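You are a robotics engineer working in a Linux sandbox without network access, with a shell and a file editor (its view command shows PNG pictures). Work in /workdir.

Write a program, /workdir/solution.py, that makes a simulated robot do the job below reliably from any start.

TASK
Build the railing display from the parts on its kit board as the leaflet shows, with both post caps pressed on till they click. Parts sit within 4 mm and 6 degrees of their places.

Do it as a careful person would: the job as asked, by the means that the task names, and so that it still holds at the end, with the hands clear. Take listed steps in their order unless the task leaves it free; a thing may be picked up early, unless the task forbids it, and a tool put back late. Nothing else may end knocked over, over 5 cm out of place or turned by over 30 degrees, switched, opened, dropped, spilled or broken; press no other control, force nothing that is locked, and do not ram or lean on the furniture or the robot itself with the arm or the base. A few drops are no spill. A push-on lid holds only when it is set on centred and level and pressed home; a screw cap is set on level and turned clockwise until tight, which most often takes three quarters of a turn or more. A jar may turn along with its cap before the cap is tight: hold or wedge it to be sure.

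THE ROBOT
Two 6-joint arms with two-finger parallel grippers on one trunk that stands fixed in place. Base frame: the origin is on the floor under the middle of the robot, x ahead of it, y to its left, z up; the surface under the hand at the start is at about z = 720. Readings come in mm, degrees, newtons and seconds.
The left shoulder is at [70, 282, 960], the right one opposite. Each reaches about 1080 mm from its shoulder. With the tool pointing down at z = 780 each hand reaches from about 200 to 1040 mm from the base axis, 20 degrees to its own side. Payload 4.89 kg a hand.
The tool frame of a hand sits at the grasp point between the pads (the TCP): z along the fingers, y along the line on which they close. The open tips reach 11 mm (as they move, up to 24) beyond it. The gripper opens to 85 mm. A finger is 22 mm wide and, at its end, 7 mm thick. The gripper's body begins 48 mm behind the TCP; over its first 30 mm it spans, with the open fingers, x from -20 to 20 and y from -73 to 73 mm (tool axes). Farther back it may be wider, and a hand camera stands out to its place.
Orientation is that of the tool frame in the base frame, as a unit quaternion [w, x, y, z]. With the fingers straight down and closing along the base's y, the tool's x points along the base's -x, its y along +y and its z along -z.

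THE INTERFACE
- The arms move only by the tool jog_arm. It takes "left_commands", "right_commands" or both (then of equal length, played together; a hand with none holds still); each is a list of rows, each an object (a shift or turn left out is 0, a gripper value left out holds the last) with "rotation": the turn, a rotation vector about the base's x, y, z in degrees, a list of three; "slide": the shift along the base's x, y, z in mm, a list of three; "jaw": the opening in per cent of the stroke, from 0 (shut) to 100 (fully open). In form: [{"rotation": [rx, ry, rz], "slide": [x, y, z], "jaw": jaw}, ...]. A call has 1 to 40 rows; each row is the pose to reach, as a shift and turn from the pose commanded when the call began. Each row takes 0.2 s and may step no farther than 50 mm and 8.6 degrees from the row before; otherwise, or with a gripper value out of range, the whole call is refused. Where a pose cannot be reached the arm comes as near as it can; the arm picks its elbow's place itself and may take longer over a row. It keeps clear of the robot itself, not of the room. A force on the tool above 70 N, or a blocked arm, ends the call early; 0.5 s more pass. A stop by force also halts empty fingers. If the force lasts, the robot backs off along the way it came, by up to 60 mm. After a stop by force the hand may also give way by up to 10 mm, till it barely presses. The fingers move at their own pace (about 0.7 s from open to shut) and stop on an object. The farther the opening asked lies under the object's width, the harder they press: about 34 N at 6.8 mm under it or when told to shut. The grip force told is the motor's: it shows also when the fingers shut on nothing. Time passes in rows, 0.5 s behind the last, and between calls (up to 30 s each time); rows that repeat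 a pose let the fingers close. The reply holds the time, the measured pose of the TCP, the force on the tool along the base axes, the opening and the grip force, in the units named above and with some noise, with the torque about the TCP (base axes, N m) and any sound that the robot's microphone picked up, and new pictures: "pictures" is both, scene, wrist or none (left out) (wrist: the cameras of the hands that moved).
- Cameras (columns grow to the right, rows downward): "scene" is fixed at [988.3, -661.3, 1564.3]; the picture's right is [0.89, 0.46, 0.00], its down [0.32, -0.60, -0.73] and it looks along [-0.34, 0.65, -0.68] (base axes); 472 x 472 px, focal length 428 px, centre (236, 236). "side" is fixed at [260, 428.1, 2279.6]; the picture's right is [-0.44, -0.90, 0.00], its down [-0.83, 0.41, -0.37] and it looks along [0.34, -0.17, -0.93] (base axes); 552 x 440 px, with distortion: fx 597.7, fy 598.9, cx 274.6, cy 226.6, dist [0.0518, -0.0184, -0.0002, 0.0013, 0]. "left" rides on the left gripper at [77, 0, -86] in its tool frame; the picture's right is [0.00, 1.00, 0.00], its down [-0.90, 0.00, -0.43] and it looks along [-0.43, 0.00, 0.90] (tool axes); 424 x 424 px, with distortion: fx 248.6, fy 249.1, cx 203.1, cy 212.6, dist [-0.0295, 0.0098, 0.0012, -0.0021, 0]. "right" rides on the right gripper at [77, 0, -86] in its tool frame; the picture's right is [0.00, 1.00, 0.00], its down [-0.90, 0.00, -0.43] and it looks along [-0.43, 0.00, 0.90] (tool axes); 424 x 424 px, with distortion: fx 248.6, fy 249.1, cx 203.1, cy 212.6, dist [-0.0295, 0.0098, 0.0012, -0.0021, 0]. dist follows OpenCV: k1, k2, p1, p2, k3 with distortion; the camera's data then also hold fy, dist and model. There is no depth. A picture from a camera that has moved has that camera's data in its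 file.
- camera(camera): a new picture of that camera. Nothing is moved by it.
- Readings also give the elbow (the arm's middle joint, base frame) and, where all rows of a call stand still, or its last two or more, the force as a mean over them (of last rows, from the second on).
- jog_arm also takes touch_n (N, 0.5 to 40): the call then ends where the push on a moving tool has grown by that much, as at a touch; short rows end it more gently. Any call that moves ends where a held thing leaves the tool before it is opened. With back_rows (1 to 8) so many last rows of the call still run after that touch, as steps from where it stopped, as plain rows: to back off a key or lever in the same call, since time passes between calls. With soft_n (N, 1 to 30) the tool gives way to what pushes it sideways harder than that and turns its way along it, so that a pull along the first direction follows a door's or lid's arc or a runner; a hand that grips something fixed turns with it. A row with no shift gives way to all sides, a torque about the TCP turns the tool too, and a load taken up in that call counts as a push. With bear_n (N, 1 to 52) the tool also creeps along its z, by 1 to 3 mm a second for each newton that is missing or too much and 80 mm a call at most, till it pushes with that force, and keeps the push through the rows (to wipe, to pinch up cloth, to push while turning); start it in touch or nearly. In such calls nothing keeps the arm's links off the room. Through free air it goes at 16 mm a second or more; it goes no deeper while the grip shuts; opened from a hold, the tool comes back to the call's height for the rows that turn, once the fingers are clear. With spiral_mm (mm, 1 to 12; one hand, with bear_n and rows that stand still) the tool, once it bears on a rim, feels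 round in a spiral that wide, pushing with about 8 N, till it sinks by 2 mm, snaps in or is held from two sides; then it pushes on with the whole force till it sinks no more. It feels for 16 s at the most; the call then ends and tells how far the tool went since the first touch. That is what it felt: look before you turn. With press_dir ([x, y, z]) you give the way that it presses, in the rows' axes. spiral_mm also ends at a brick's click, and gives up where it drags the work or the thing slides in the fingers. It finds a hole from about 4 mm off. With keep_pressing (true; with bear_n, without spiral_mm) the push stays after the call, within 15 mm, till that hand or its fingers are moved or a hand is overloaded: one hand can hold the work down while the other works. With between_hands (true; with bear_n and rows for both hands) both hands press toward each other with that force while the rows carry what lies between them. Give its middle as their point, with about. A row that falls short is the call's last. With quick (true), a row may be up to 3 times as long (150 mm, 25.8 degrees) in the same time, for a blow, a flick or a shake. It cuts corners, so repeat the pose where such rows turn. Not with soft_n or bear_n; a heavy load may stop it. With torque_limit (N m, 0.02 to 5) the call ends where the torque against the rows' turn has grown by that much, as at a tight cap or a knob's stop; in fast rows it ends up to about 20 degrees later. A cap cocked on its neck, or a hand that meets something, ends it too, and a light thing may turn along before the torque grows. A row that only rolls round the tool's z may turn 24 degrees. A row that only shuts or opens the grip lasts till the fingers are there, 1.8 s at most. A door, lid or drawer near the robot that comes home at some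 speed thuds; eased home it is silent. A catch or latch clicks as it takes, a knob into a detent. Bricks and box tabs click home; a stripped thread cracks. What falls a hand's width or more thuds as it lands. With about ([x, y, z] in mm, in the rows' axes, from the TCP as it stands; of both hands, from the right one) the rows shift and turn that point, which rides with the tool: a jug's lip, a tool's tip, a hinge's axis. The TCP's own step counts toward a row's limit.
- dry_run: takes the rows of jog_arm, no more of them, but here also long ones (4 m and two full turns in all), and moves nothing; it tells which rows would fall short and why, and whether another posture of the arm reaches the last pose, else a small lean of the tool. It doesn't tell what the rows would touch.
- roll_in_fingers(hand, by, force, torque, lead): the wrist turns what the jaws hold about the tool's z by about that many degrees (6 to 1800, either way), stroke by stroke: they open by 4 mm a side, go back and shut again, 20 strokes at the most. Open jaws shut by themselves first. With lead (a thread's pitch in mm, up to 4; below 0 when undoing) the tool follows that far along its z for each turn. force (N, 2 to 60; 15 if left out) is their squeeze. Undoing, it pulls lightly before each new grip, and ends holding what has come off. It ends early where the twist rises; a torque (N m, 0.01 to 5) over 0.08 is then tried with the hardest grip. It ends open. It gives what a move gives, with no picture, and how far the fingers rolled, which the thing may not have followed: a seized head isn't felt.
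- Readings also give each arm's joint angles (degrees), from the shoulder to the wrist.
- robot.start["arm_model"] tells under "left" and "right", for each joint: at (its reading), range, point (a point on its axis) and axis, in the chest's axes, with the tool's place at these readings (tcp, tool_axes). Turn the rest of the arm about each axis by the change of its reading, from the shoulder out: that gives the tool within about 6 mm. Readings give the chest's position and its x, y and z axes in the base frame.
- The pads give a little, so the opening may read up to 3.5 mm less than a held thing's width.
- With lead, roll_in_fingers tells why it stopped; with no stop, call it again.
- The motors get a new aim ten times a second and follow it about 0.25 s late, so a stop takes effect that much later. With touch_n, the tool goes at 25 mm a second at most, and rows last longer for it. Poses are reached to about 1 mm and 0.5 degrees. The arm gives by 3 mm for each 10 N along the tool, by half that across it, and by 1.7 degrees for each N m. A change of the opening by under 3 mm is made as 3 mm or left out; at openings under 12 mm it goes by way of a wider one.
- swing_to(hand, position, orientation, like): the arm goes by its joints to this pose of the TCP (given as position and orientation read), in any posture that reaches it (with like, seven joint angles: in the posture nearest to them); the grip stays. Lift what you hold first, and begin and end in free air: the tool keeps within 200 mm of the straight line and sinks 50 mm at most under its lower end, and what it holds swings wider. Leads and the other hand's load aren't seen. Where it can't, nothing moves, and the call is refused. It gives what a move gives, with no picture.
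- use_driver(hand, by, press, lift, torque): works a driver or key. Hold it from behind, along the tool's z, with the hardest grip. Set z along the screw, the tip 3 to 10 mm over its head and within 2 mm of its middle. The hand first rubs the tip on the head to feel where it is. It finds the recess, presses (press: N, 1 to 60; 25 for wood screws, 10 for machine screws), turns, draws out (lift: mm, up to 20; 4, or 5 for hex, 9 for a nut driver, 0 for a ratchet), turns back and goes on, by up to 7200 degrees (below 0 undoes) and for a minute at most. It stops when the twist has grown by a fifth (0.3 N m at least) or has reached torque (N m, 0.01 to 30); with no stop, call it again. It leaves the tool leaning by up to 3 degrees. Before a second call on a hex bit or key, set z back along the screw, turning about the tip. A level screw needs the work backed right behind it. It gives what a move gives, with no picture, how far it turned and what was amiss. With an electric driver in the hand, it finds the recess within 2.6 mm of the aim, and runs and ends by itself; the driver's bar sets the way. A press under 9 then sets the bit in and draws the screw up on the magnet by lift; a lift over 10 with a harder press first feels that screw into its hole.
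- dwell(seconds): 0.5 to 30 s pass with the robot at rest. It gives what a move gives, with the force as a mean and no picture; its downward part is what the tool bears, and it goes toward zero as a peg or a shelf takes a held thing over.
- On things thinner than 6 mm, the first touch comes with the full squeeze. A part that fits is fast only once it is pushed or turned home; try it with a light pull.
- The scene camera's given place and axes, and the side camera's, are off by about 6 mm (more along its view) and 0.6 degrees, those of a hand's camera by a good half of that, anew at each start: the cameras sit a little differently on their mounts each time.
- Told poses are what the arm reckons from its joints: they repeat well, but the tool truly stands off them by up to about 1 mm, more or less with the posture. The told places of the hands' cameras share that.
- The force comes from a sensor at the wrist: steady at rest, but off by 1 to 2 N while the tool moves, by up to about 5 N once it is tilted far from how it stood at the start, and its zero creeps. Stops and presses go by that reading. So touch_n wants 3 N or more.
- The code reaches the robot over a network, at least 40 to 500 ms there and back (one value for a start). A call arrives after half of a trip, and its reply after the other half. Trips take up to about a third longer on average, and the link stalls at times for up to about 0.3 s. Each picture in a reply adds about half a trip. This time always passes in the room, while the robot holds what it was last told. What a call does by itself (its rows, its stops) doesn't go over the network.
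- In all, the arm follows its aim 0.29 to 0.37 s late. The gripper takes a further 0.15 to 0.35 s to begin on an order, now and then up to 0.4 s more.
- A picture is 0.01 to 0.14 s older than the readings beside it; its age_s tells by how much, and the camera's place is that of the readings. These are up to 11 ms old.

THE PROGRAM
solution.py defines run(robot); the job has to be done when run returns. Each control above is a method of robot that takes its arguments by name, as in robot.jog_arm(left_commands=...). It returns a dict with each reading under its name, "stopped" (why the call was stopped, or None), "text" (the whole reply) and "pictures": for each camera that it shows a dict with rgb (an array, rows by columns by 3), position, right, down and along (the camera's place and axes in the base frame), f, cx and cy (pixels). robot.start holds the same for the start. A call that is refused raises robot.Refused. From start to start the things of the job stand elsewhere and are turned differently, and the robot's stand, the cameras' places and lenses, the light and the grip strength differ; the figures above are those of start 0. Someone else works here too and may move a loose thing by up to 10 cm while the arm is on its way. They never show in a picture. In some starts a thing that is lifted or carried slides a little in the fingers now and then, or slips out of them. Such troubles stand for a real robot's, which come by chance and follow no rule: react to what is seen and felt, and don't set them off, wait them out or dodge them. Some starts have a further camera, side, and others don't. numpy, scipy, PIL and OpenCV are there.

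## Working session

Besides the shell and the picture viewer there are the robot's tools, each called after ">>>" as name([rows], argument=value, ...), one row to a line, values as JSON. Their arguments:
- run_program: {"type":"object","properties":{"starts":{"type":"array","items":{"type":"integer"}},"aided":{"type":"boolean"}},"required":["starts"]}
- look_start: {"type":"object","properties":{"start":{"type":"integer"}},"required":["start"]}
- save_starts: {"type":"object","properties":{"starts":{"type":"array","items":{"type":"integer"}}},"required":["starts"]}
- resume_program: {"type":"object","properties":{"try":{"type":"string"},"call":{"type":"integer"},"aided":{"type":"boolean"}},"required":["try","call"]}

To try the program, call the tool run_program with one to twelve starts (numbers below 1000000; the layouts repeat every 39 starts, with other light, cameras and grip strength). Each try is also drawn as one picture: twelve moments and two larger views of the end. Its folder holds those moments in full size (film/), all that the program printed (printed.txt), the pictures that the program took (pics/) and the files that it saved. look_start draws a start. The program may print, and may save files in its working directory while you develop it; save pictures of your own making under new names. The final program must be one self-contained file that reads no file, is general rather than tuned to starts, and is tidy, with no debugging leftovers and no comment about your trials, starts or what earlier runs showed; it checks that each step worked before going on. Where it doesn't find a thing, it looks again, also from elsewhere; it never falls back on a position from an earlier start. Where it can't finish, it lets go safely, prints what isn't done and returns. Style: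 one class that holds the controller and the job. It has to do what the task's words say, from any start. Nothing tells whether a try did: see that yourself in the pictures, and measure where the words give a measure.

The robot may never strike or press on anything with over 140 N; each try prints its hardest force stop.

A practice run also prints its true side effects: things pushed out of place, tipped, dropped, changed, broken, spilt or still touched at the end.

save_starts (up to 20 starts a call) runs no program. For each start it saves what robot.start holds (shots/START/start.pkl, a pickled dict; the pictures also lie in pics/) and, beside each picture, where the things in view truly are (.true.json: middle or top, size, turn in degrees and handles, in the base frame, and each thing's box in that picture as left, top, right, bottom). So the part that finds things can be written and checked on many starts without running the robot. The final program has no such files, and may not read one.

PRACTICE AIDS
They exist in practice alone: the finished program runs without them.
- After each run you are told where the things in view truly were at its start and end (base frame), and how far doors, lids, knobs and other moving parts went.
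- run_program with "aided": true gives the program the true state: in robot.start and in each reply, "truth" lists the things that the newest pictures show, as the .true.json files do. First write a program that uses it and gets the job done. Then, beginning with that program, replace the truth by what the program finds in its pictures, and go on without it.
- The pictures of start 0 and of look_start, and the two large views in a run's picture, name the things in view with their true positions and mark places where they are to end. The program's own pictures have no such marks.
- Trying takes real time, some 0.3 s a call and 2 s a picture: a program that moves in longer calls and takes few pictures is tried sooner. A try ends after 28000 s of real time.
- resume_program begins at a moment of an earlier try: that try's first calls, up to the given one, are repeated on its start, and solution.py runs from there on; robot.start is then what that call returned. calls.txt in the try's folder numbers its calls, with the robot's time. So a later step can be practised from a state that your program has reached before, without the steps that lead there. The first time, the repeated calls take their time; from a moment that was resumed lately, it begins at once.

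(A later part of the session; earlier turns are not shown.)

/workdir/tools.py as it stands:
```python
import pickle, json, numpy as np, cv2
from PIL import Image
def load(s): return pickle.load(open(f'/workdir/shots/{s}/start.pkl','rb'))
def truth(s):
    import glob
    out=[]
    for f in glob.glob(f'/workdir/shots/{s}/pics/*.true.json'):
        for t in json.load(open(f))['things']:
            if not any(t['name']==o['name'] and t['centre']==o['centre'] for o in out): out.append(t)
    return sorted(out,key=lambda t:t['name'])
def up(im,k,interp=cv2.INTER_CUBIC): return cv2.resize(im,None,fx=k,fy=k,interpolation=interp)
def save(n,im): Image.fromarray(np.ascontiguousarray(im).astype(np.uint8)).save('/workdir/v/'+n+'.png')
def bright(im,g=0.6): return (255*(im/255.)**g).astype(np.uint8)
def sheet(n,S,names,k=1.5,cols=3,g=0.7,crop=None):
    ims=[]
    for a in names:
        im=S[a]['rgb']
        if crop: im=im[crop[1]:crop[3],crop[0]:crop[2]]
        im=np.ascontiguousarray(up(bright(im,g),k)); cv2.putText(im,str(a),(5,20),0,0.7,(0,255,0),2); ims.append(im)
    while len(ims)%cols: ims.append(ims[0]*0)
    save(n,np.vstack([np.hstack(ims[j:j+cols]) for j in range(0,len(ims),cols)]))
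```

```bash
cd /workdir/dev && cat sim.py && cat sv.py && cat show.py && cat dbg.py && cat replay.py && nproc
```

```text
"""planner test with an ideal robot and no pictures"""
from replay import *
from tools import truth
class Fake:
    class Refused(Exception): pass
    def __init__(s):
        s.T={h:PARKED[h].copy() for h in HANDS}; s.w=dict.fromkeys(HANDS,85.); s.t=0; s.start=s.rep(); s.width=None; s.heard=None
    def rep(s):
        r={'t':s.t,'stopped':None,'text':''}
        for h in HANDS:
            q=Rotation.from_matrix(s.T[h][:3,:3]).as_quat(); r[h+'_position']=s.T[h][:3,3].tolist(); r[h+'_orientation']=[q[3],*q[:3]]
            r[h+'_joint angles']=np.insert(solve_arm(h,s.T[h])[0],2,0); r[h+'_grip_width']=s.w[h]; r[h+'_force']=[0,0,0.]
        return r
    def jog_arm(s,**k):
        h='left' if 'left_commands' in k else 'right'; rows=k[h+'_commands']; r=rows[-1]; s.t+=.2*len(rows)+.8
        s.T[h]=nudge(s.T[h],np.r_[r.get('slide',[0,0,0]),r.get('rotation',[0,0,0])].astype(float),s.T[h][:3,3])
        if 'jaw' in r: s.w[h]=max(r['jaw']*.85,s.width or 0)
        out=s.rep()
        if 'bear_n' in k: out['heard']='snap'
        return out
class Sim(Dbg):
    def view(s,c,picture=None): return Record(told=s.tool(c)@pose(CAMERA_PLACE,rot('y',-CAMERA_SLANT)))
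    def measure(s,views,thing,belief): thing.support=thing.tint=.9; thing.seen=200
    def measure_grip(s,*a): return True
    def review(s,*a,**k): return []
    def inspect(s,step,thing,*a): thing.seated,step.thing=True,thing; s.line+=' ' 
    def save(s): pass
    def find_missing(s,*a): raise Setback('lost')
    def search_table(s): pass
    def pick(s,thing,hand,grasp,*a):
        s.line+='%s:%s%d'%(thing.shape.name[:3],hand[0],angle_between((thing.pose@grasp)[:3,2],-UP)); s.robot.r.width=thing.shape.size[1]; super().pick(thing,hand,grasp,*a); s.robot.r.width=None
    def set_down(s,h):
        th=s.load[h]; super().set_down(h); s.line+='>[%d %d %s]'%(*apply(inverse(s.site),middle_of(th))[:2],'up' if th.pose[2,2]>.5 else 'head' if th.pose[2,2]<-.5 else 'ly%d'%np.degrees(np.arctan2(th.pose[1,2],th.pose[0,2])))
    def look_at(s,*a):
        v=super().look_at(*a)
        if v is None: s.line+='(blind)'
        return v
def tpose(t):
    m=MODELS[NM[t['name']]]; c=np.array(t['centre'],float)
    if t['tilt']>2 and m is SLEEVE and t['tilt']<60: R=rot('x',t['tilt'])@rot('z',t['yaw'])
    elif t['tilt']>60 and m is SLEEVE: R=rot('z',{-83:-5,16:16,0:0,92:2}.get(int(t['yaw']),0))@rot('y',90)@rot('z',{-83:-90,16:90,0:180,92:90}.get(int(t['yaw']),0))
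    elif t['tilt']>60: R=rot('z',t['yaw'])@rot('x',90)
    else: R=rot('z',t['yaw'])
    if t['tilt']>60 and m is SLEEVE: c[2]={-83:759,0:757}.get(int(t['yaw']),748)
    return make_thing(m,pose(c-R@(m.middle+([9,0,0] if m is SLEEVE else 0))+(UP*5 if 2<t['tilt']<30 and m is not SLEEVE else 0),R))
def make(i):
    os.makedirs('/tmp/w%d'%os.getpid(),exist_ok=True); os.chdir('/tmp/w%d'%os.getpid()); open('log.txt','w')
    b=Sim(Fake()); b.line=''
    class U(pickle.Unpickler):
        def persistent_load(_,n): return MODELS[n]
    if os.path.exists('/workdir/surv/%d.pkl'%i):
        S=U(open('/workdir/surv/%d.pkl'%i,'rb')).load(); b.base,b.things=S['base'],S['things']; b.line='* '
        for t in b.things: vars(t).update({k:v for k,v in vars(make_thing(t.shape,t.pose)).items() if k not in vars(t)})
    else:
        T=truth(i); from colstat import site as tsite; b.base=make_thing(BASE,tsite(T))
        b.things=[tpose(t) for t in T if t['name'] in NM]+[make_thing(LEAFLET,b.site@pose((134,385,-7),rot('y',30)))]
    for k,m in enumerate(b.missing()): b.line+='+'+m.name[:3]; b.things.append(make_thing(m,b.site@pose((-100,260+80*k,0))))
    return b
if __name__=='__main__':
    for i in map(int,sys.argv[1:]):
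        t0=time.process_time(); b=make(i); msgs=[]; f_job.print=lambda *a:msgs.append(' '.join(map(str,a)))
        try: b.build()
        except Setback as e: msgs.append(str(e))
        print(i,b.site[:2,3].astype(int),b.line,'t%d cpu%d'%(b.robot.r.t,time.process_time()-t0),list(dict.fromkeys(msgs)) or '',flush=True)
"""offline survey from a tape"""
from replay import *
from tools import save,bright,up
def survey_views(run,verbose=False):
    os.makedirs('/tmp/w%d'%os.getpid(),exist_ok=True); os.chdir('/tmp/w%d'%os.getpid()); R=Replay(run); b=Dbg(R); b.overlay=lambda *a:None
    b.find_base()
    calls=[n for n,(k,a,r) in enumerate(R.tape[:28],1) if k=='cam']
    V=views_of(b,R,calls)
    T=[]
    for t in [t for v in V for t in v.truth or []]+list(R.start.get('truth') or []):
        if not any(t['name']==o['name'] and norm(np.subtract(t['centre'],o['centre']))<5 for o in T): T.append(t)
    b.robot.truth=T
    return b,V
def draw(v,things,k=1.5,col=(0,255,0),crop=None):
    im=np.ascontiguousarray(up(bright(v.rgb,.75),k))
    for _,t,e in edge_pairs([v],things,[]):
        for p in (project(v,camera_pose(v),apply(t.pose,t.shape.points[e.index]))[0]+.5)*k: cv2.circle(im,(int(p[0]),int(p[1])),0 if k<2.5 else 1,col,-1)
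    return im
def grid(n,ims,cols):
    ims=list(ims)
    while len(ims)%cols: ims.append(ims[0]*0)
    save(n,np.vstack([np.hstack(ims[j:j+cols]) for j in range(0,len(ims),cols)]))
def crops(V,things,centre,n=6,half=80,k=2.6):
    out=[]
    for v in V:
        p,ok=project(v,camera_pose(v),centre[None])
        if ok[0]:
            im=np.pad(draw(v,things,k),((300,300),(300,300),(0,0))); x,y=(p[0]*k+300).astype(int); h=int(half*k)
            out.append((norm(p[0]-212)+norm(camera_pose(v)[:3,3]-centre),im[y-h:y+h,x-h:x+h]))
    return [o[1] for o in sorted(out,key=lambda o:o[0])[:n]]
def report(b,allp=False):
    out=[]
    for th in b.things:
        T=[t for t in b.robot.truth if NM.get(t['name'])==th.shape.name]
        c=apply(th.pose,th.shape.middle+([9,0,0] if th.shape is SLEEVE else 0))
        if th.shape is LEAFLET: continue
        if not T: out.append('?'+b.desc(th)); continue
        t=min(T,key=lambda t:norm(c-t['centre'])); tilt=angle_between(th.pose[:3,2],UP)
        dt=abs(tilt-t['tilt'])
        if th.shape in (BALUSTER,SUPPORT,COLLAR): dt=min(dt,abs(180-tilt-t['tilt']))
        if allp or norm(c-t['centre'])>3 or dt>3 or merit(th)<.55: out.append(('BAD ' if norm(c-t['centre'])>3 or dt>3 else 'low ')+b.desc(th))
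    return out
if __name__=='__main__':
    for run in sys.argv[1:]:
        t0=time.process_time(); b,V=survey_views(run); b.calibrate(V,COARSE_TO_FINE); b.search(V); b.calibrate(V,FINE)
        print(run,'missing',[m.name for m in b.missing()],'cpu %.0f'%(time.process_time()-t0),flush=True)
        for l in report(b): print('   ',l)
        b.robot.n=0; b.save(); os.rename('state000.pkl','/workdir/surv/%s.pkl'%run.split('start')[-1])
import sys,re,glob
f=glob.glob('/workdir/runs/%s*/log.txt'%sys.argv[1])[0]
L=open(f).read().split('\n'); lo=int(sys.argv[2]) if len(sys.argv)>2 else 0; hi=int(sys.argv[3]) if len(sys.argv)>3 else 10**6
mode=sys.argv[4] if len(sys.argv)>4 else 'some'
n=0
for l in L:
    m=re.match(r'\s+#(\d+) ',l)
    if m: n=int(m[1])
    if not lo<=n<=hi: continue
    if mode!='all':
        if l.startswith(' review []  []') or l.startswith('  found'): continue
        if m and not re.search('stopped|soft|bear|leant|sound|click|thud|fell|short',l): continue
    l=re.sub(r' +',' ',l).replace('[ ','[').replace(' ]',']').replace('the ','').replace('stopped in row','row').replace(' (left hand)','').replace(' (right hand)','').replace('array','')
    print(l[:210])
"""Development wrapper: logs, saves state."""
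import os
os.environ.setdefault('OMP_NUM_THREADS','1'); os.environ.setdefault('OPENBLAS_NUM_THREADS','1')
import sys,time,pickle,traceback; sys.path[:0]=['/workdir','/workdir/src','/workdir/dev']
import f_job
from f_job import *
cv2.setNumThreads(1)
np.set_printoptions(precision=1,suppress=True,linewidth=200)
NM={'black post cap':'cap','bracketed post sleeve':'sleeve','cedar hand rail':'hand rail','silver guide rail':'guide rail','white bottom rail':'bottom rail','white rail support':'support','white trim collar':'collar','black baluster':'baluster'}
def log(*a):
    with open('log.txt','a') as f: print(*a,file=f)
def _print(*a):
    log('PRINT',*a); print(*a)
    if 'broken off' in str(a[0]): log(traceback.format_exc())
f_job.print=_print
class Tap:
    def __init__(s,r): s.r=r; s.start=r.start; s.Refused=r.Refused; s.n=0; s.truth=r.start.get('truth'); s.pics=[]; s.tape=[]
    def __getattr__(s,n): return getattr(s.r,n)
    def jog_arm(s,**k):
        rep=s.r.jog_arm(**k); s.n+=1; h='left' if 'left_commands' in k else 'right'; s.tape.append(('jog',k,{a:b for a,b in rep.items() if a!='truth'}))
        o={a:b for a,b in k.items() if 'commands' not in a}; rows=k[h+'_commands']
        extra=[l for l in rep['text'].split('\n') if not l.startswith(('left_','right_','t:','chest','left joints','right joints'))]
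        log('   #%d t%.0f %s n%d %s%s p%s f%s w%.1f'%(s.n,rep['t'],h[0],len(rows),' '.join(a[:-2].strip('_')+str(b) for a,b in o.items() if a!='press_dir'),' jaw%.0f'%(rows[0]['jaw']*.85) if 'jaw' in rows[0] else '',np.array(rep[h+'_position']),np.array(rep[h+'_force']),rep[h+'_grip_width']),(rep['stopped'] or '').split('; the commanded')[0].replace('the force on the tool changed by as much as was asked','TOUCH'),' | '.join(l for l in extra if l not in (rep['stopped'] or '') and not l.startswith('stopped'))[:300])
        return rep
    def camera(s,**k):
        rep=s.r.camera(**k); s.n+=1; s.truth=rep.get('truth'); s.tape.append(('cam',k,rep)); return rep
class Dbg(RailingBuilder):
    def __init__(s,r): super().__init__(Tap(r)); s.t0=time.time(); s.c0=time.process_time(); s.k=0
    def terr(s,th):
        T=[t for t in s.robot.truth or [] if NM.get(t['name'])==th.shape.name]
        if not T: return ''
        c=apply(th.pose,th.shape.middle+([9,0,0] if th.shape is SLEEVE else 0)); t=min(T,key=lambda t:norm(c-t['centre']))
        return 'vs truth %s yaw %.1f/%d tilt %.1f/%d'%(c-t['centre'],np.degrees(np.arctan2(th.pose[1,0],th.pose[0,0])),t['yaw'],angle_between(th.pose[:3,2],UP),t['tilt'])
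    def desc(s,th): return '%s at %s sup %.2f tint %.2f seen %d %s'%(th.shape.name,apply(inverse(s.site),middle_of(th)),th.support,th.tint,th.seen,s.terr(th))
    def view(s,camera,picture=None):
        picture=picture or s.robot.camera(camera=camera)['pictures'][camera]
        v=super().view(camera,picture); v.rgb=picture['rgb']; v.n=s.robot.n; return v
    def overlay(s,views,tag):
        ims=[]
        if not views: return
        for v in views:
            im=np.ascontiguousarray(cv2.resize((255*(v.rgb[:424,:424]/255.)**.75).astype(np.uint8),None,fx=1.5,fy=1.5,interpolation=cv2.INTER_CUBIC))
            for _,t,e in edge_pairs([v],s.others(),[]):
                for p in (project(v,camera_pose(v),apply(t.pose,t.shape.points[e.index]))[0]+.5)*1.5: im[int(p[1]),int(p[0])]=(0,255,0) if not t.holder else (255,0,255)
            ims.append(im)
        while len(ims)>3 and len(ims)%3: ims.append(ims[0]*0)
        im=np.vstack([np.hstack(ims[j:j+3]) for j in range(0,len(ims),3)])
        cv2.imwrite('o%03d_%s.jpg'%(s.robot.n,tag),im[...,::-1],[1,92])
    def calibrate(s,views,reaches):
        super().calibrate(views,reaches)
        log('calib base',s.site[:3,3],'%.2f'%s.base.support,[twist_between(np.eye(4),s.mounts[h].pose) for h in HANDS])
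    def search(s,views,*a,**k):
        n=len(s.things); super().search(views,*a,**k)
        for th in s.things[n:]: log('  found',s.desc(th))
        log('  missing',[m.name for m in s.missing()],'cpu %.0f'%(time.process_time()-s.c0)); s.overlay(views,'search')
    def measure(s,views,thing,belief):
        P=thing.pose; super().measure(views,thing,belief)
        log(' measure #%d'%s.robot.n,s.desc(thing),'drift',*[twist_between(np.eye(4),v.drift,v.told[:3,3])[:3] for v in views]); s.overlay(views,thing.shape.name.split()[0])
    def measure_grip(s,hand,views):
        g=s.grip[hand]; super().measure_grip(hand,views); log(' grip change',twist_between(g,s.grip[hand],apply(inverse(g),(0,0,8))))
    def review(s,views,*a):
        P={id(t):t.pose for t in s.loose()}; L=s.loose(); n=len(s.lost); super().review(views,*a); gone=s.lost[n:]
        log(' review',[(t.shape.name[:3],twist_between(P[id(t)],t.pose,t.shape.middle)) for t in L if t.pose is not P[id(t)] and norm(twist_between(P[id(t)],t.pose,t.shape.middle))>1.2],'GONE' if gone else '',[t.shape.name for t in gone])
        if gone: s.overlay(views,'gone')
    def pick(s,thing,hand,grasp):
        log('PICK',hand,s.desc(thing),'grasp',grasp[:3,3],'z',(thing.pose@grasp)[:3,2],'x',(thing.pose@grasp)[:3,0]); super().pick(thing,hand,grasp)
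    def drag(s,th): log('DRAG',s.desc(th)); super().drag(th)
    def set_down(s,*a): log('SETDOWN'); super().set_down(*a)
    def advance(s,step):
        log('=== STEP',step.shape.name,step.goal[:3,3],'call',s.robot.n,'real %.0f cpu %.0f'%(time.time()-s.t0,time.process_time()-s.c0)); s.save(); super().advance(step)
    def take_stock(s):
        if not s.base: super().take_stock()
    def save(s):
        class P(pickle.Pickler):
            def persistent_id(_,o): return o.name if isinstance(o,Record) and hasattr(o,'symmetry') else None
        with open('state%03d.pkl'%s.robot.n,'wb') as f: P(f).dump({k:v for k,v in vars(s).items() if k not in('robot','t0','c0','reading','overlay')}|{'reading':{k:v for k,v in s.reading.items() if k not in('pictures','truth')}})
    def restore(s,run,call):
        import glob
        class U(pickle.Unpickler):
            def persistent_load(_,n): return MODELS[n]
        vars(s).update(U(open(glob.glob('/workdir/runs/%s*/state%03d.pkl'%(run,call))[0],'rb')).load()); s.robot.n=call
        for t in s.things: vars(t).setdefault('handy',False); vars(t).setdefault('moves',0); vars(t).setdefault('way_out',lifted(t.pose))
        old=s.steps; s.steps=building_steps()
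        for a,b in zip(old,s.steps): b.thing=a.thing
    def inspect(s,step,thing,views):
        try: super().inspect(step,thing,views)
        finally: log(' inspect',step.shape.name,'misfit %.1f'%misfit(thing,seat(step,s.site)),twist_between(seat(step,s.site),thing.pose,thing.shape.middle)[:3],'views',len(views))
    def route(s,hand,*a):
        t0=time.process_time(); r=super().route(hand,*a); dt=time.process_time()-t0
        if r is None or dt>1.5: log('  route',hand,None if r is None else len(r),'cpu %.1f'%dt)
        return r
def resumed(run,call):
    def fn(b):
        b.restore(run,call); b.run()
    return fn
def go(robot,fn=None):
    b=Dbg(robot)
    try: (fn or Dbg.run)(b)
    except Exception as e: print('FAIL',repr(e) if isinstance(e,Setback) else traceback.format_exc()[-400:]); log(traceback.format_exc())
    log('END real %.0f cpu %.0f'%(time.time()-b.t0,time.process_time()-b.c0))
    pickle.dump((robot.start,b.robot.tape),open('tape.pkl','wb'))
def level_look(b,y,hand='left',name='lv'):
    c=apply(b.site,(0,y,248)); turn=np.array([rot('z',h)@rot('y',-p)@DOWN@rot('z',r) for h in range(-90,91,15) for p in range(45,125,5) for r in (0,180,90,-90)])
    ray=turn@rot('y',-CAMERA_SLANT-8)[:,2]; eyes=c-175*ray; tools=pose(eyes-turn@CAMERA_PLACE,turn)
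    J,room=solve_arm(hand,tools); ok=(room>3)&(np.abs(eyes[:,2]-c[2])<9)
    ok[ok]=clearance(hand,tools[ok],b.gripper(hand),b.obstacles(hand),TRAVEL_MARGINS)>0
    for i in sorted(np.nonzero(ok)[0],key=lambda i:abs(ray[i,1])+abs(ray[i,2])*5):
        r=b.route(hand,tools[i])
        if r is not None: break
    b.follow(hand,r); v=b.view(hand); p=project(v,camera_pose(v),c[None])[0][0].astype(int)
    im=np.pad(v.rgb,((80,80),(80,80),(0,0)))[p[1]:p[1]+160,p[0]:p[0]+160]; cv2.imwrite('%s.png'%name,cv2.resize((255*(im/255.)**.6).astype(np.uint8),None,fx=4,fy=4,interpolation=cv2.INTER_CUBIC)[...,::-1])
from dbg import *
import glob
class Replay:
    class Refused(Exception): pass
    def __init__(s,run):
        s.dir=glob.glob('/workdir/runs/%s*/'%run)[0]
        s.start,s.tape=pickle.load(open(s.dir+'tape.pkl','rb')); s.i=0
        s.first=min(int(f[-7:-4]) for f in glob.glob(s.dir+'state*.pkl')) if open(s.dir+'log.txt').read().startswith('===') else 0
    def next(s,kind):
        k,a,rep=s.tape[s.i]; s.i+=1
        assert k==kind,(s.i,k,kind)
        return rep
    def jog_arm(s,**k): return s.next('jog')
    def camera(s,**k): return s.next('cam')
def views_of(b,R,calls):
    V=[]
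    for n,(k,a,rep) in enumerate(R.tape[:max(calls)-R.first],1+R.first):
        if k=='jog': b.reading=rep
        elif n in calls:
            h=a['camera']; v=b.view(h,rep['pictures'][h]); v.n=n; v.truth=rep.get('truth'); V.append(v); b.robot.truth=v.truth
    return V
def at(run,call):
    os.chdir('/workdir/v'); R=Replay(run); b=Dbg(R); b.restore(run,call); R.i=call-R.first; return b,R
2
```

```bash
cd /workdir/dev && (timeout 560 python sim.py 0 10 20 > /tmp/sim1.txt 2>&1 &) ; timeout 560 python sv.py 024_start15 020_start10 020_start38 024_start9 024_start22; cat /tmp/sim1.txt; ls /workdir/runs/*/tape.pkl | tr '\n' ' '
```

```text
024_start15 missing [] cpu 18
020_start10 missing [] cpu 21
020_start38 missing [] cpu 19
024_start9 missing [] cpu 18
024_start22 missing [] cpu 22
0 [812 182] * col:l30 col:l29 sle:l60 sle:l60 sup:l29 bot:l0 gui:l0 bal:l15 bal:l15 bal:l30 bal:l30 bal:l45 han:l14 cap:l0 cap:l15  t621 cpu18 
10 [862 183] * col:l30 col:l30 sle:l45 sle:r29>[51 -315 head]sle:r59>[51 -363 ly89]sle:r15 sup:l15 bot:l0 gui:l14 bal:l30 bal:l30 bal:l45 bal:l45 bal:l45 han:l15 cap:l0 cap:l30  t715 cpu23 
20 [913 233] col:l45 col:l30 sle:l30 sle:l60 sup:l30 bot:l15 gui:l30 bal:l45 bal:l45 bal:l45 bal:l45 bal:l45 han:l45 cap:l15 cap:l30  t674 cpu12 
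/workdir/runs/007_start0/tape.pkl /workdir/runs/008_start0/tape.pkl /workdir/runs/009_start0/tape.pkl /workdir/runs/010_start0/tape.pkl /workdir/runs/011_start0/tape.pkl /workdir/runs/012_start1/tape.pkl /workdir/runs/012_start2/tape.pkl /workdir/runs/012_start3/tape.pkl /workdir/runs/012_start4/tape.pkl /workdir/runs/012_start5/tape.pkl /workdir/runs/012_start6/tape.pkl /workdir/runs/013_start10/tape.pkl /workdir/runs/013_start19/tape.pkl /workdir/runs/013_start25/tape.pkl /workdir/runs/013_start3/tape.pkl /workdir/runs/013_start31/tape.pkl /workdir/runs/013_start33/tape.pkl /workdir/runs/013_start37/tape.pkl /workdir/runs/013_start38/tape.pkl /workdir/runs/013_start7/tape.pkl /workdir/runs/013_start8/tape.pkl /workdir/runs/014_start7/tape.pkl /workdir/runs/016_start1/tape.pkl /workdir/runs/016_start10/tape.pkl /workdir/runs/016_start11/tape.pkl /workdir/runs/016_start2/tape.pkl /workdir/runs/016_start25/tape.pkl /workdir/runs/016_start31/tape.pkl /workdir/runs/016_start37/tape.pkl /workdir/runs/016_start38/tape.pkl /workdir/runs/016_start4/tape.pkl /workdir/runs/016_start6/tape.pkl /workdir/runs/016_start8/tape.pkl /workdir/runs/016_start9/tape.pkl /workdir/runs/017_start1/tape.pkl /workdir/runs/017_start37/tape.pkl /workdir/runs/017_start8/tape.pkl /workdir/runs/018_start8/tape.pkl /workdir/runs/019_start8/tape.pkl /workdir/runs/020_start10/tape.pkl /workdir/runs/020_start11/tape.pkl /workdir/runs/020_start12/tape.pkl /workdir/runs/020_start2/tape.pkl /workdir/runs/020_start25/tape.pkl /workdir/runs/020_start31/tape.pkl /workdir/runs/020_start38/tape.pkl /workdir/runs/020_start4/tape.pkl /workdir/runs/020_start6/tape.pkl /workdir/runs/020_start9/tape.pkl /workdir/runs/023_start4/tape.pkl /workdir/runs/024_start15/tape.pkl /workdir/runs/024_start16/tape.pkl /workdir/runs/024_start17/tape.pkl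 /workdir/runs/024_start18/tape.pkl /workdir/runs/024_start20/tape.pkl /workdir/runs/024_start21/tape.pkl /workdir/runs/024_start22/tape.pkl /workdir/runs/024_start23/tape.pkl /workdir/runs/024_start24/tape.pkl /workdir/runs/024_start26/tape.pkl /workdir/runs/024_start27/tape.pkl /workdir/runs/024_start9/tape.pkl 
```

```bash
cd /workdir/dev && (timeout 560 python sv.py 013_start3/ 013_start33 013_start7 013_start19 013_start37 016_start1/ 016_start8 020_start11 020_start12 020_start2/ 020_start25 020_start31 > /tmp/sv1.txt 2>&1 &) ; timeout 560 python sv.py 020_start4 020_start6 024_start16 024_start17 024_start18 024_start20 024_start21 024_start23 024_start24 024_start26 024_start27; sleep 20; cat /tmp/sv1.txt
```

```text
020_start4 missing [] cpu 24
020_start6 missing [] cpu 16
    BAD hand rail at [-193.2 -304.     7.4] sup 0.80 tint 0.82 seen 208 vs truth [-0.6  0.3 -0.4] yaw 89.6/-90 tilt 13.0/16
024_start16 missing [] cpu 31
024_start17 missing [] cpu 16
024_start18 missing [] cpu 20
    BAD hand rail at [-191.2 -394.8   10.1] sup 0.77 tint 0.81 seen 170 vs truth [-0.1  0.3  2.1] yaw 88.6/89 tilt 11.4/16
024_start20 missing [] cpu 20
024_start21 missing [] cpu 19
024_start23 missing [] cpu 20
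024_start24 missing [] cpu 22
024_start26 missing [] cpu 34
024_start27 missing [] cpu 22
Traceback (most recent call last):
  File "/workdir/dev/sv.py", line 45, in <module>
    t0=time.process_time(); b,V=survey_views(run); b.calibrate(V,COARSE_TO_FINE); b.search(V); b.calibrate(V,FINE)
                                ~~~~~~~~~~~~^^^^^
  File "/workdir/dev/sv.py", line 5, in survey_views
    os.makedirs('/tmp/w%d'%os.getpid(),exist_ok=True); os.chdir('/tmp/w%d'%os.getpid()); R=Replay(run); b=Dbg(R); b.overlay=lambda *a:None
                                                                                           ~~~~~~^^^^^
  File "/workdir/dev/replay.py", line 7, in __init__
    s.start,s.tape=pickle.load(open(s.dir+'tape.pkl','rb')); s.i=0
                               ~~~~^^^^^^^^^^^^^^^^^^^^^^^
FileNotFoundError: [Errno 2] No such file or directory: '/workdir/runs/013_start3/film/tape.pkl'
```

```bash
cd /workdir/dev && sed -i "s#s.dir=glob.glob('/workdir/runs/%s\*/'%run)\[0\]#s.dir=sorted(glob.glob('/workdir/runs/%s*/'%run))[0]#" replay.py && sed -i "s#glob.glob('/workdir/runs/%s\*/log.txt'%sys.argv\[1\])\[0\]#sorted(glob.glob('/workdir/runs/%s*/log.txt'%sys.argv[1]))[0]#" show.py && sed -i "s#glob.glob('/workdir/runs/%s\*/state%03d.pkl'%(run,call))\[0\]#sorted(glob.glob('/workdir/runs/%s*/state%03d.pkl'%(run,call)))[0]#" dbg.py && (timeout 560 python sv.py 013_start3 013_start33 013_start7 013_start19 013_start37 016_start1 > /tmp/sv1.txt 2>&1 &) ; timeout 560 python sv.py 016_start8 020_start11 020_start12 020_start2 020_start25 020_start31; sleep 20; cat /tmp/sv1.txt
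```

```text
016_start8 missing ['sleeve', 'sleeve', 'cap'] cpu 22
    BAD baluster at [ -54.4 -464.    73.2] sup 0.72 tint 0.78 seen 31 vs truth [ 2.2  4.4 -0. ] yaw 0.2/-90 tilt 2.7/0
    BAD baluster at [ -55.6 -417.4   73.3] sup 0.74 tint 0.74 seen 31 vs truth [0.8 4.  0.1] yaw 0.3/-90 tilt 3.1/0
    BAD baluster at [ -55.8 -368.8   72.9] sup 0.72 tint 0.76 seen 31 vs truth [ 0.4  5.6 -0.2] yaw 0.2/-90 tilt 2.4/0
    BAD baluster at [ -55.6 -321.7   73.6] sup 0.78 tint 0.76 seen 33 vs truth [0.4 5.7 0.5] yaw 0.2/-90 tilt 2.3/0
    BAD baluster at [ -55.9 -275.2   74.5] sup 0.85 tint 0.81 seen 48 vs truth [-0.1  5.2  1.4] yaw 0.2/-90 tilt 2.6/0
    BAD bottom rail at [-149.6  317.8   16.9] sup 0.94 tint 0.95 seen 111 vs truth [-1.1  1.9  2. ] yaw 90.1/-90 tilt 88.5/0
    BAD guide rail at [-153.3  -76.4   11.4] sup 0.89 tint 0.79 seen 218 vs truth [-0.2  3.6  0.3] yaw 75.2/-105 tilt 0.2/0
    BAD collar at [-54.7 299.9   8.6] sup 0.85 tint 0.90 seen 55 vs truth [-1.1  4.4 -0.3] yaw -3.7/-94 tilt 1.6/0
    BAD collar at [-72.1 506.7   8.7] sup 0.78 tint 0.91 seen 57 vs truth [-2.3  3.1  1.9] yaw 7.7/7 tilt 13.3/13
    BAD hand rail at [-158.8 -403.7   11.8] sup 0.78 tint 0.86 seen 81 vs truth [ 2.5 -9.7 -1.4] yaw 93.8/-87 tilt 178.5/0
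    BAD cap at [ 56.8 386.7  16.1] sup 0.75 tint 0.74 seen 49 vs truth [ 0.1  6.5 -0.7] yaw 95.0/-85 tilt 6.4/0
    BAD support at [ 73.4 523.1  10.2] sup 0.69 tint 0.85 seen 45 vs truth [  7.2  37.1 -11.7] yaw 164.1/100 tilt 84.6/0
020_start11 missing [] cpu 20
020_start12 missing [] cpu 25
020_start2 missing [] cpu 20
020_start25 missing [] cpu 34
020_start31 missing [] cpu 34
013_start3 missing [] cpu 22
013_start33 missing [] cpu 18
013_start7 missing [] cpu 36
013_start19 missing [] cpu 22
013_start37 missing ['sleeve'] cpu 73
```

```bash
cd /workdir/dev && (timeout 560 python sv.py 017_start37 016_start37 > /tmp/sv2.txt 2>&1 &) ; timeout 560 python sv.py 017_start8 018_start8 ; sleep 30; cat /tmp/sv1.txt /tmp/sv2.txt; head -50 /workdir/runs/017_start37/log.txt | grep -v '#' | cut -c1-200
```

```text
017_start8 missing [] cpu 27
013_start3 missing [] cpu 22
013_start33 missing [] cpu 18
013_start7 missing [] cpu 36
013_start19 missing [] cpu 22
013_start37 missing ['sleeve'] cpu 73
    BAD hand rail at [-195.4 -325.1    8.1] sup 0.79 tint 0.84 seen 167 vs truth [-0.3 -0.  -0.2] yaw 93.1/-87 tilt 12.8/16
016_start1 missing ['sleeve'] cpu 35
    BAD baluster at [ -55.9 -419.3   74.1] sup 0.77 tint 0.78 seen 47 vs truth [-2.2 -0.3  1. ] yaw -0.1/-90 tilt 3.5/0
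    BAD baluster at [ -56.8 -369.5   74.3] sup 0.80 tint 0.75 seen 48 vs truth [-3.   2.4  1.3] yaw -0.1/-90 tilt 3.1/0
    BAD baluster at [ -53.8 -327.6   73.3] sup 0.69 tint 0.78 seen 46 vs truth [ 0.1 -2.7  0.3] yaw -0.0/-90 tilt 4.9/0
    BAD baluster at [ -51.6 -283.7   69.8] sup 0.80 tint 0.83 seen 46 vs truth [ 2.4 -5.7 -3.2] yaw -0.0/-90 tilt 4.5/0
    BAD collar at [-61.8 288.    8.1] sup 0.74 tint 0.93 seen 85 vs truth [-0.1  2.9 -0.9] yaw 54.0/-36 tilt 0.5/0
    BAD collar at [-53.5 399.    9.1] sup 0.73 tint 0.90 seen 64 vs truth [-0.6  3.   0.1] yaw 71.1/-109 tilt 2.5/0
    BAD cap at [ 66.3 324.7  15. ] sup 0.72 tint 0.59 seen 89 vs truth [ 1.1  3.5 -1.9] yaw 71.6/-18 tilt 0.1/0
    BAD cap at [-48.  481.   24.6] sup 0.61 tint 0.76 seen 73 vs truth [ -3.9 -15.    7.6] yaw 0.4/88 tilt 3.9/0
    BAD hand rail at [-146.8 -322.8   25.9] sup 0.77 tint 0.83 seen 67 vs truth [-2.9 -0.8 12.9] yaw 89.7/-90 tilt 164.5/0
calib base [813.7 182.9 731. ] 0.68 [array([-0.3,  5.8, -1.8,  0.3, -0. ,  0. ]), array([ 5.4, -1. ,  1.9,  0.1,  0.1, -0.1])]
  found leaflet at [210.6 389.  126.5] sup 0.89 tint 0.97 seen 190 
  found baluster at [ -55.  -464.1   72.9] sup 0.82 tint 0.73 seen 235 vs truth [ 0.4 -0.2 -0.3] yaw -0.0/-90 tilt 0.1/0
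  found baluster at [ -55.  -417.2   73. ] sup 0.78 tint 0.79 seen 219 vs truth [ 0.4 -0.3 -0.2] yaw -0.0/-90 tilt 0.6/0
  found baluster at [ -55.1 -370.3   73. ] sup 0.75 tint 0.85 seen 192 vs truth [ 0.4 -0.4 -0.2] yaw -0.0/-90 tilt 0.3/0
  found baluster at [ -55.  -323.1   72.9] sup 0.77 tint 0.74 seen 228 vs truth [ 0.5 -0.2 -0.3] yaw -0.0/-90 tilt 0.3/0
  found baluster at [ -55.  -276.    72.9] sup 0.79 tint 0.78 seen 234 vs truth [ 0.5 -0.1 -0.3] yaw -0.0/-90 tilt 0.0/0
  found collar at [-61.1 322.    8.3] sup 0.80 tint 0.95 seen 366 vs truth [ 0.7 -0.1 -0.6] yaw -4.8/-95 tilt 0.2/0
  found collar at [-93.2 426.8   8.5] sup 0.80 tint 0.96 seen 371 vs truth [ 0.7 -0.2 -0.4] yaw 12.4/12 tilt 0.1/0
  found support at [ 14.3 549.5  11.6] sup 0.79 tint 0.97 seen 261 vs truth [ 0.3 -0.7  0.8] yaw -0.0/-48 tilt 0.0/0
  found guide rail at [-149.9   -0.3   11. ] sup 0.79 tint 0.85 seen 471 vs truth [ 0.8 -0.3 -0. ] yaw 90.0/-90 tilt 0.0/0
  found sleeve at [ -51.5 -567.3   97.6] sup 0.79 tint 0.92 seen 585 vs truth [-0.1  0.6  0.4] yaw 179.8/180 tilt 32.1/32
  found hand rail at [-195.6 -324.9    8.1] sup 0.78 tint 0.83 seen 178 vs truth [-0.1  0.1 -0. ] yaw 93.1/-87 tilt 12.7/16
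  found bottom rail at [-218.1  390.1    4.3] sup 0.77 tint 0.92 seen 608 vs truth [0.8 0.1 0.4] yaw 90.1/90 tilt 0.0/0
  found sleeve at [  40.8 -558.5   95.9] sup 0.77 tint 0.89 seen 854 vs truth [-0.2 -0.3  0.9] yaw 85.3/86 tilt 35.2/35
  found cap at [ 32.1 298.3  16.9] sup 0.65 tint 0.81 seen 321 vs truth [0.9 0.2 0. ] yaw 16.4/16 tilt 0.0/0
  found cap at [ 73.3 401.3  16.9] sup 0.61 tint 0.85 seen 337 vs truth [1.2 0.1 0.1] yaw 73.7/164 tilt 0.0/0
  missing [] cpu 26
calib base [813.5 182.9 731. ] 0.70 [array([ 0. ,  5. , -2.1,  0.2, -0.1,  0. ]), array([ 5.3, -1.4,  2. ,  0.1,  0.1, -0.1])]
=== STEP collar [  0. 170.  28.] call 28 real 66 cpu 27
PICK left collar at [-93.1 426.8   8.4] sup 0.82 tint 0.97 seen 371 vs truth [ 0.7 -0.2 -0.4] yaw 12.4/12 tilt 0.2/0 grasp [ -0.  -30.1  22.4] z [-0.1  0.5 -0.9] x [ 0.2 -0.8 -0.5]
 review []  []
 grip change [-1.9  0.   0.6 -0.   0.  -0. ]Traceback (most recent call last):
  File "/workdir/dev/sv.py", line 45, in <module>
    t0=time.process_time(); b,V=survey_views(run); b.calibrate(V,COARSE_TO_FINE); b.search(V); b.calibrate(V,FINE)
                                ~~~~~~~~~~~~^^^^^
  File "/workdir/dev/sv.py", line 6, in survey_views
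    b.find_base()
    ~~~~~~~~~~~^^
  File "/workdir/src/f_job.py", line 206, in find_base
    views = [self.view(camera, self.robot.start["pictures"].get(camera)) for camera in self.mounts]
             ~~~~~~~~~^^^^^^^^^^^^^^^^^^^^^^^^^^^^^^^^^^^^^^^^^^^^^^^^^^
  File "/workdir/dev/dbg.py", line 36, in view
    picture=picture or s.robot.camera(camera=camera)['pictures'][camera]
                       ~~~~~~~~~~~~~~^^^^^^^^^^^^^^^
  File "/workdir/dev/dbg.py", line 26, in camera
    rep=s.r.camera(**k); s.n+=1; s.truth=rep.get('truth'); s.tape.append(('cam',k,rep)); return rep
  File "/workdir/dev/replay.py", line 14, in camera
    def camera(s,**k): return s.next('cam')
                              ~~~~~~^^^^^^^
  File "/workdir/dev/replay.py", line 11, in next
    assert k==kind,(s.i,k,kind)
           ^^^^^^^
AssertionError: (1, 'jog', 'cam')
```

```bash
cd /workdir/dev && ls; python show.py 024_start23 110 132 all | cut -c1-200
```

```text
__pycache__
colstat.py
ctl.py
dbg.py
ge.py
grab.py
kin.py
m1.py
m2.py
m3.py
m4.py
meas.py
ms.py
pt.py
replay.py
show.py
sim.py
slides.py
slips.py
slips2.py
st.py
sv.py
t1.py
t2.py
t3.py
t4.py
t5.py
top.py
vt.py
x1.pkl
x2.pkl
 #110 t239 l n5 p[790. -320. 973.2] f[0.6 -0.2 -3.6] w45.6 row 5: held thing left tool 
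PRINT sleeve: sleeve slipped out of fingers; trying again
=== STEP sleeve [0. 170. 28.] call 110 real 273 cpu 35
 #111 t247 l n40 p[520.1 450.3 1099.3] f[0.2 0.1 -0.2] w0.0 
 #112 t248 r n1 jaw85 p[480.4 -399.6 1150.1] f[0.7 0.3 0.4] w85.3 
 #113 t253 r n18 p[774.7 -241.4 1019.2] f[0. -0.1 0.5] w85.3 
 #115 t256 r n11 p[827.3 -442.4 1005.5] f[0. -0.1 1.2] w85.3 
 #117 t262 r n24 p[618.7 -371.8 1024.7] f[1. 0.6 -0.4] w85.3 
 review [('han', ([-0.2, 1.2, -0.1, -0. , 0. , -0.]))] []
 found sleeve at [-12.7 -562.9 98.8] sup 0.83 tint 0.80 seen 547 vs truth [-0.7 -0. -0.1] yaw 148.3/148 tilt 0.2/0
 missing [] cpu 36
PICK left sleeve at [-12.7 -562.9 98.8] sup 0.83 tint 0.80 seen 547 vs truth [-0.7 -0. -0.1] yaw 148.3/148 tilt 0.2/0 grasp [9.7 0. 205.6] z [0.7 -0.5 -0.5] x [-0.4 0.3 -0.9]
 #119 t265 r n8 p[479.8 -399.6 1149.8] f[0.3 0. 1.1] w85.3 
 #120 t267 l n1 jaw68 p[519.7 449.9 1099.6] f[0.2 0.2 -0.2] w68.3 
 #121 t275 l n38 p[740.6 -293.9 960.5] f[0.2 1.2 -4.9] w68.3 
 review [] []
 #123 t276 l n1 p[751. -299.9 953.6] f[-0.3 0.2 -4.7] w68.3 
 #124 t280 l n12 touch6 p[791.7 -324.8 925.1] f[-0.1 1. -4.8] w68.3 
 #125 t282 l n1 jaw0 p[791.7 -324.7 925.3] f[-0.1 1.2 -5.] w55.9 
 #126 t284 l n5 p[791.8 -325.5 970.4] f[-0.4 0.3 -7.2] w55.9 
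 measure #127 sleeve at [-13.2 -564.5 144.4] sup 0.58 tint 0.55 seen 37 vs truth [15.1 -9. 27.3] yaw -31.3/149 tilt 0.8/1 drift [-0. 0. 0.]
 grip change [-3.8 -0.8 5.2 155.8 -0.5 90.]
 #128 t294 l n40 p[809.3 265.4 1116.] f[0.8 0.2 -4.7] w55.9 
 #129 t296 l n6 p[812.3 414.9 1095.] f[-3.9 1.8 27.2] w55.9 
 #130 t296 l n1 p[813.5 412. 1082.5] f[-3.8 0.9 26.9] w55.9 
 #131 t305 r n37 p[735.9 324.1 999.4] f[1.8 0. 0.9] w85.3 
 measure #134 sleeve at [2.1 155.5 268.6] sup 0.49 tint 0.73 seen 181 vs truth [0.1 2.6 18.3] yaw 89.7/90 tilt 171.8/8 drift [-0.5 -0.1 0.1] [0.1 0.5 0.2]
 grip change [126.7 -0.1 113. 0.5 171.7 0.7]
PRINT sleeve: it has shifted in fingers; trying again
=== STEP sleeve [0. 170. 28.] call 134 real 319 cpu 39
SETDOWN
```

>>> run_program(starts=[37,20], aided=true)

```text
start 37: the program ran to its end; ended at 1236 s after 583 calls; force stops 0; side effects: none; picture: runs/025_start37/film.png
truly, at the start (base frame, mm): white trim collar middle [752.0, 505.0, 740.0], turned -95.0 degrees; bracketed post sleeve middle [855.0, -368.0, 831.0], turned 86.0 degrees; white trim collar middle [720.0, 610.0, 740.0], turned 12.0 degrees; bracketed post sleeve middle [753.0, -385.0, 828.0], turned 180.0 degrees; white rail support middle [828.0, 733.0, 742.0], turned -48.0 degrees; white bottom rail middle [595.0, 573.0, 735.0], turned 90.0 degrees; silver guide rail middle [663.0, 183.0, 742.0], turned -90.0 degrees; black baluster middle [758.0, -93.0, 804.0], turned -90.0 degrees; black baluster middle [758.0, -140.0, 804.0], turned -90.0 degrees; black baluster middle [758.0, -187.0, 804.0], turned -90.0 degrees; black baluster middle [758.0, -234.0, 804.0], turned -90.0 degrees; black baluster middle [758.0, -281.0, 804.0], turned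 -90.0 degrees; cedar hand rail middle [618.0, -142.0, 739.0], turned -87.0 degrees; black post cap middle [845.0, 481.0, 748.0], turned 16.0 degrees; black post cap middle [886.0, 584.0, 748.0], turned 164.0 degrees; vice jaw middle [532.0, -580.0, 950.0], slid to -0.0 (shut 0.0, open 80.0)
truly, at the end (base frame, mm): white trim collar middle [813.0, 13.0, 768.0], turned -90.0 degrees; bracketed post sleeve middle [813.0, 22.0, 869.0], turned 90.0 degrees; white trim collar middle [813.0, 353.0, 768.0], turned -90.0 degrees; bracketed post sleeve middle [813.0, 344.0, 869.0], turned -90.0 degrees; white rail support middle [814.0, 183.0, 781.0], turned -93.0 degrees; white bottom rail middle [813.0, 182.0, 819.0], turned -90.0 degrees; silver guide rail middle [813.0, 182.0, 945.0], turned -90.0 degrees; black baluster middle [813.0, 276.0, 882.0], turned -105.0 degrees; black baluster middle [814.0, 229.0, 882.0], turned -45.0 degrees; black baluster middle [813.0, 183.0, 882.0], turned -60.0 degrees; black baluster middle [812.0, 135.0, 882.0], turned -15.0 degrees; black baluster middle [812.0, 89.0, 882.0], turned -77.0 degrees; cedar hand rail middle [812.0, 183.0, 957.0], turned 90.0 degrees; black post cap middle [813.0, 353.0, 986.0], turned 90.0 degrees; black post cap middle [813.0, 13.0, 986.0], turned 90.0 degrees; vice jaw middle [532.0, -580.0, 950.0], slid to -0.0 (shut 0.0, open 80.0)
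truly, parts that move: vice jaw slides from 0 (shut) to 80 (open) mm: -0 at the start, -0 to -0 on the way, -0 at the end
sleeve: the sleeve slipped out of the fingers; trying again
baluster: the baluster slipped out of the fingers; trying again
cap: the cap slipped out of the fingers; trying again
cap: the cap slipped out of the fingers; trying again
Not done: a guide rail no longer shows in its place

start 20: the program ran to its end; ended at 1054 s after 542 calls; force stops 0; side effects: none; picture: runs/025_start20/film.png
truly, at the start (base frame, mm): white trim collar middle [858.0, 533.0, 740.0], turned -94.0 degrees; bracketed post sleeve middle [732.0, 25.0, 841.0], turned -22.0 degrees; white trim collar middle [887.0, 751.0, 737.0], turned 8.0 degrees; bracketed post sleeve middle [946.0, -150.0, 841.0], turned 120.0 degrees; white rail support middle [985.0, 713.0, 753.0], turned -87.0 degrees; white bottom rail middle [763.0, 553.0, 746.0], turned -90.0 degrees; silver guide rail middle [790.0, 225.0, 742.0], turned -87.0 degrees; black baluster middle [858.0, -43.0, 804.0], turned -90.0 degrees; black baluster middle [858.0, -90.0, 804.0], turned -90.0 degrees; black baluster middle [858.0, -137.0, 804.0], turned -90.0 degrees; black baluster middle [858.0, -184.0, 804.0], turned -90.0 degrees; black baluster middle [858.0, -231.0, 804.0], turned -90.0 degrees; cedar hand rail middle [755.0, -232.0, 744.0], turned -78.0 degrees; black post cap middle [968.0, 523.0, 748.0], turned -95.0 degrees; black post cap middle [918.0, 631.0, 748.0], turned -21.0 degrees; vice jaw middle [632.0, -530.0, 950.0], slid to -0.0 (shut 0.0, open 80.0)
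truly, at the end (base frame, mm): white trim collar middle [913.0, 63.0, 768.0], turned -180.0 degrees; bracketed post sleeve middle [913.0, 394.0, 869.0], turned -90.0 degrees; white trim collar middle [912.0, 403.0, 768.0], turned -90.0 degrees; bracketed post sleeve middle [913.0, 72.0, 869.0], turned 90.0 degrees; white rail support middle [913.0, 233.0, 781.0], turned -103.0 degrees; white bottom rail middle [914.0, 232.0, 819.0], turned 90.0 degrees; silver guide rail middle [914.0, 232.0, 945.0], turned 90.0 degrees; black baluster middle [914.0, 326.0, 882.0], turned -75.0 degrees; black baluster middle [914.0, 279.0, 882.0], turned -45.0 degrees; black baluster middle [914.0, 232.0, 882.0], turned -60.0 degrees; black baluster middle [914.0, 186.0, 882.0], turned -45.0 degrees; black baluster middle [914.0, 138.0, 882.0], turned -75.0 degrees; cedar hand rail middle [914.0, 233.0, 957.0], turned -90.0 degrees; black post cap middle [913.0, 403.0, 986.0], turned -90.0 degrees; black post cap middle [913.0, 63.0, 986.0], turned 0.0 degrees; vice screw bar middle [558.0, -530.0, 926.0], turned to -0.0 degrees (shut 0.0, open 200.0)
truly, parts that move: vice jaw slides from 0 (shut) to 80 (open) mm: -0 at the start, -0 to -0 on the way, -0 at the end; vice screw bar turns from 0 (shut) to 200 (open) degrees: -0 at the start, -0 to -0 on the way, -0 at the end
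sleeve: it stuck 6.4 mm above its place; trying again
cap: the cap is no longer where it was; trying again
cap: the cap slipped out of the fingers; trying again
The railing display is built and both caps have clicked.
```

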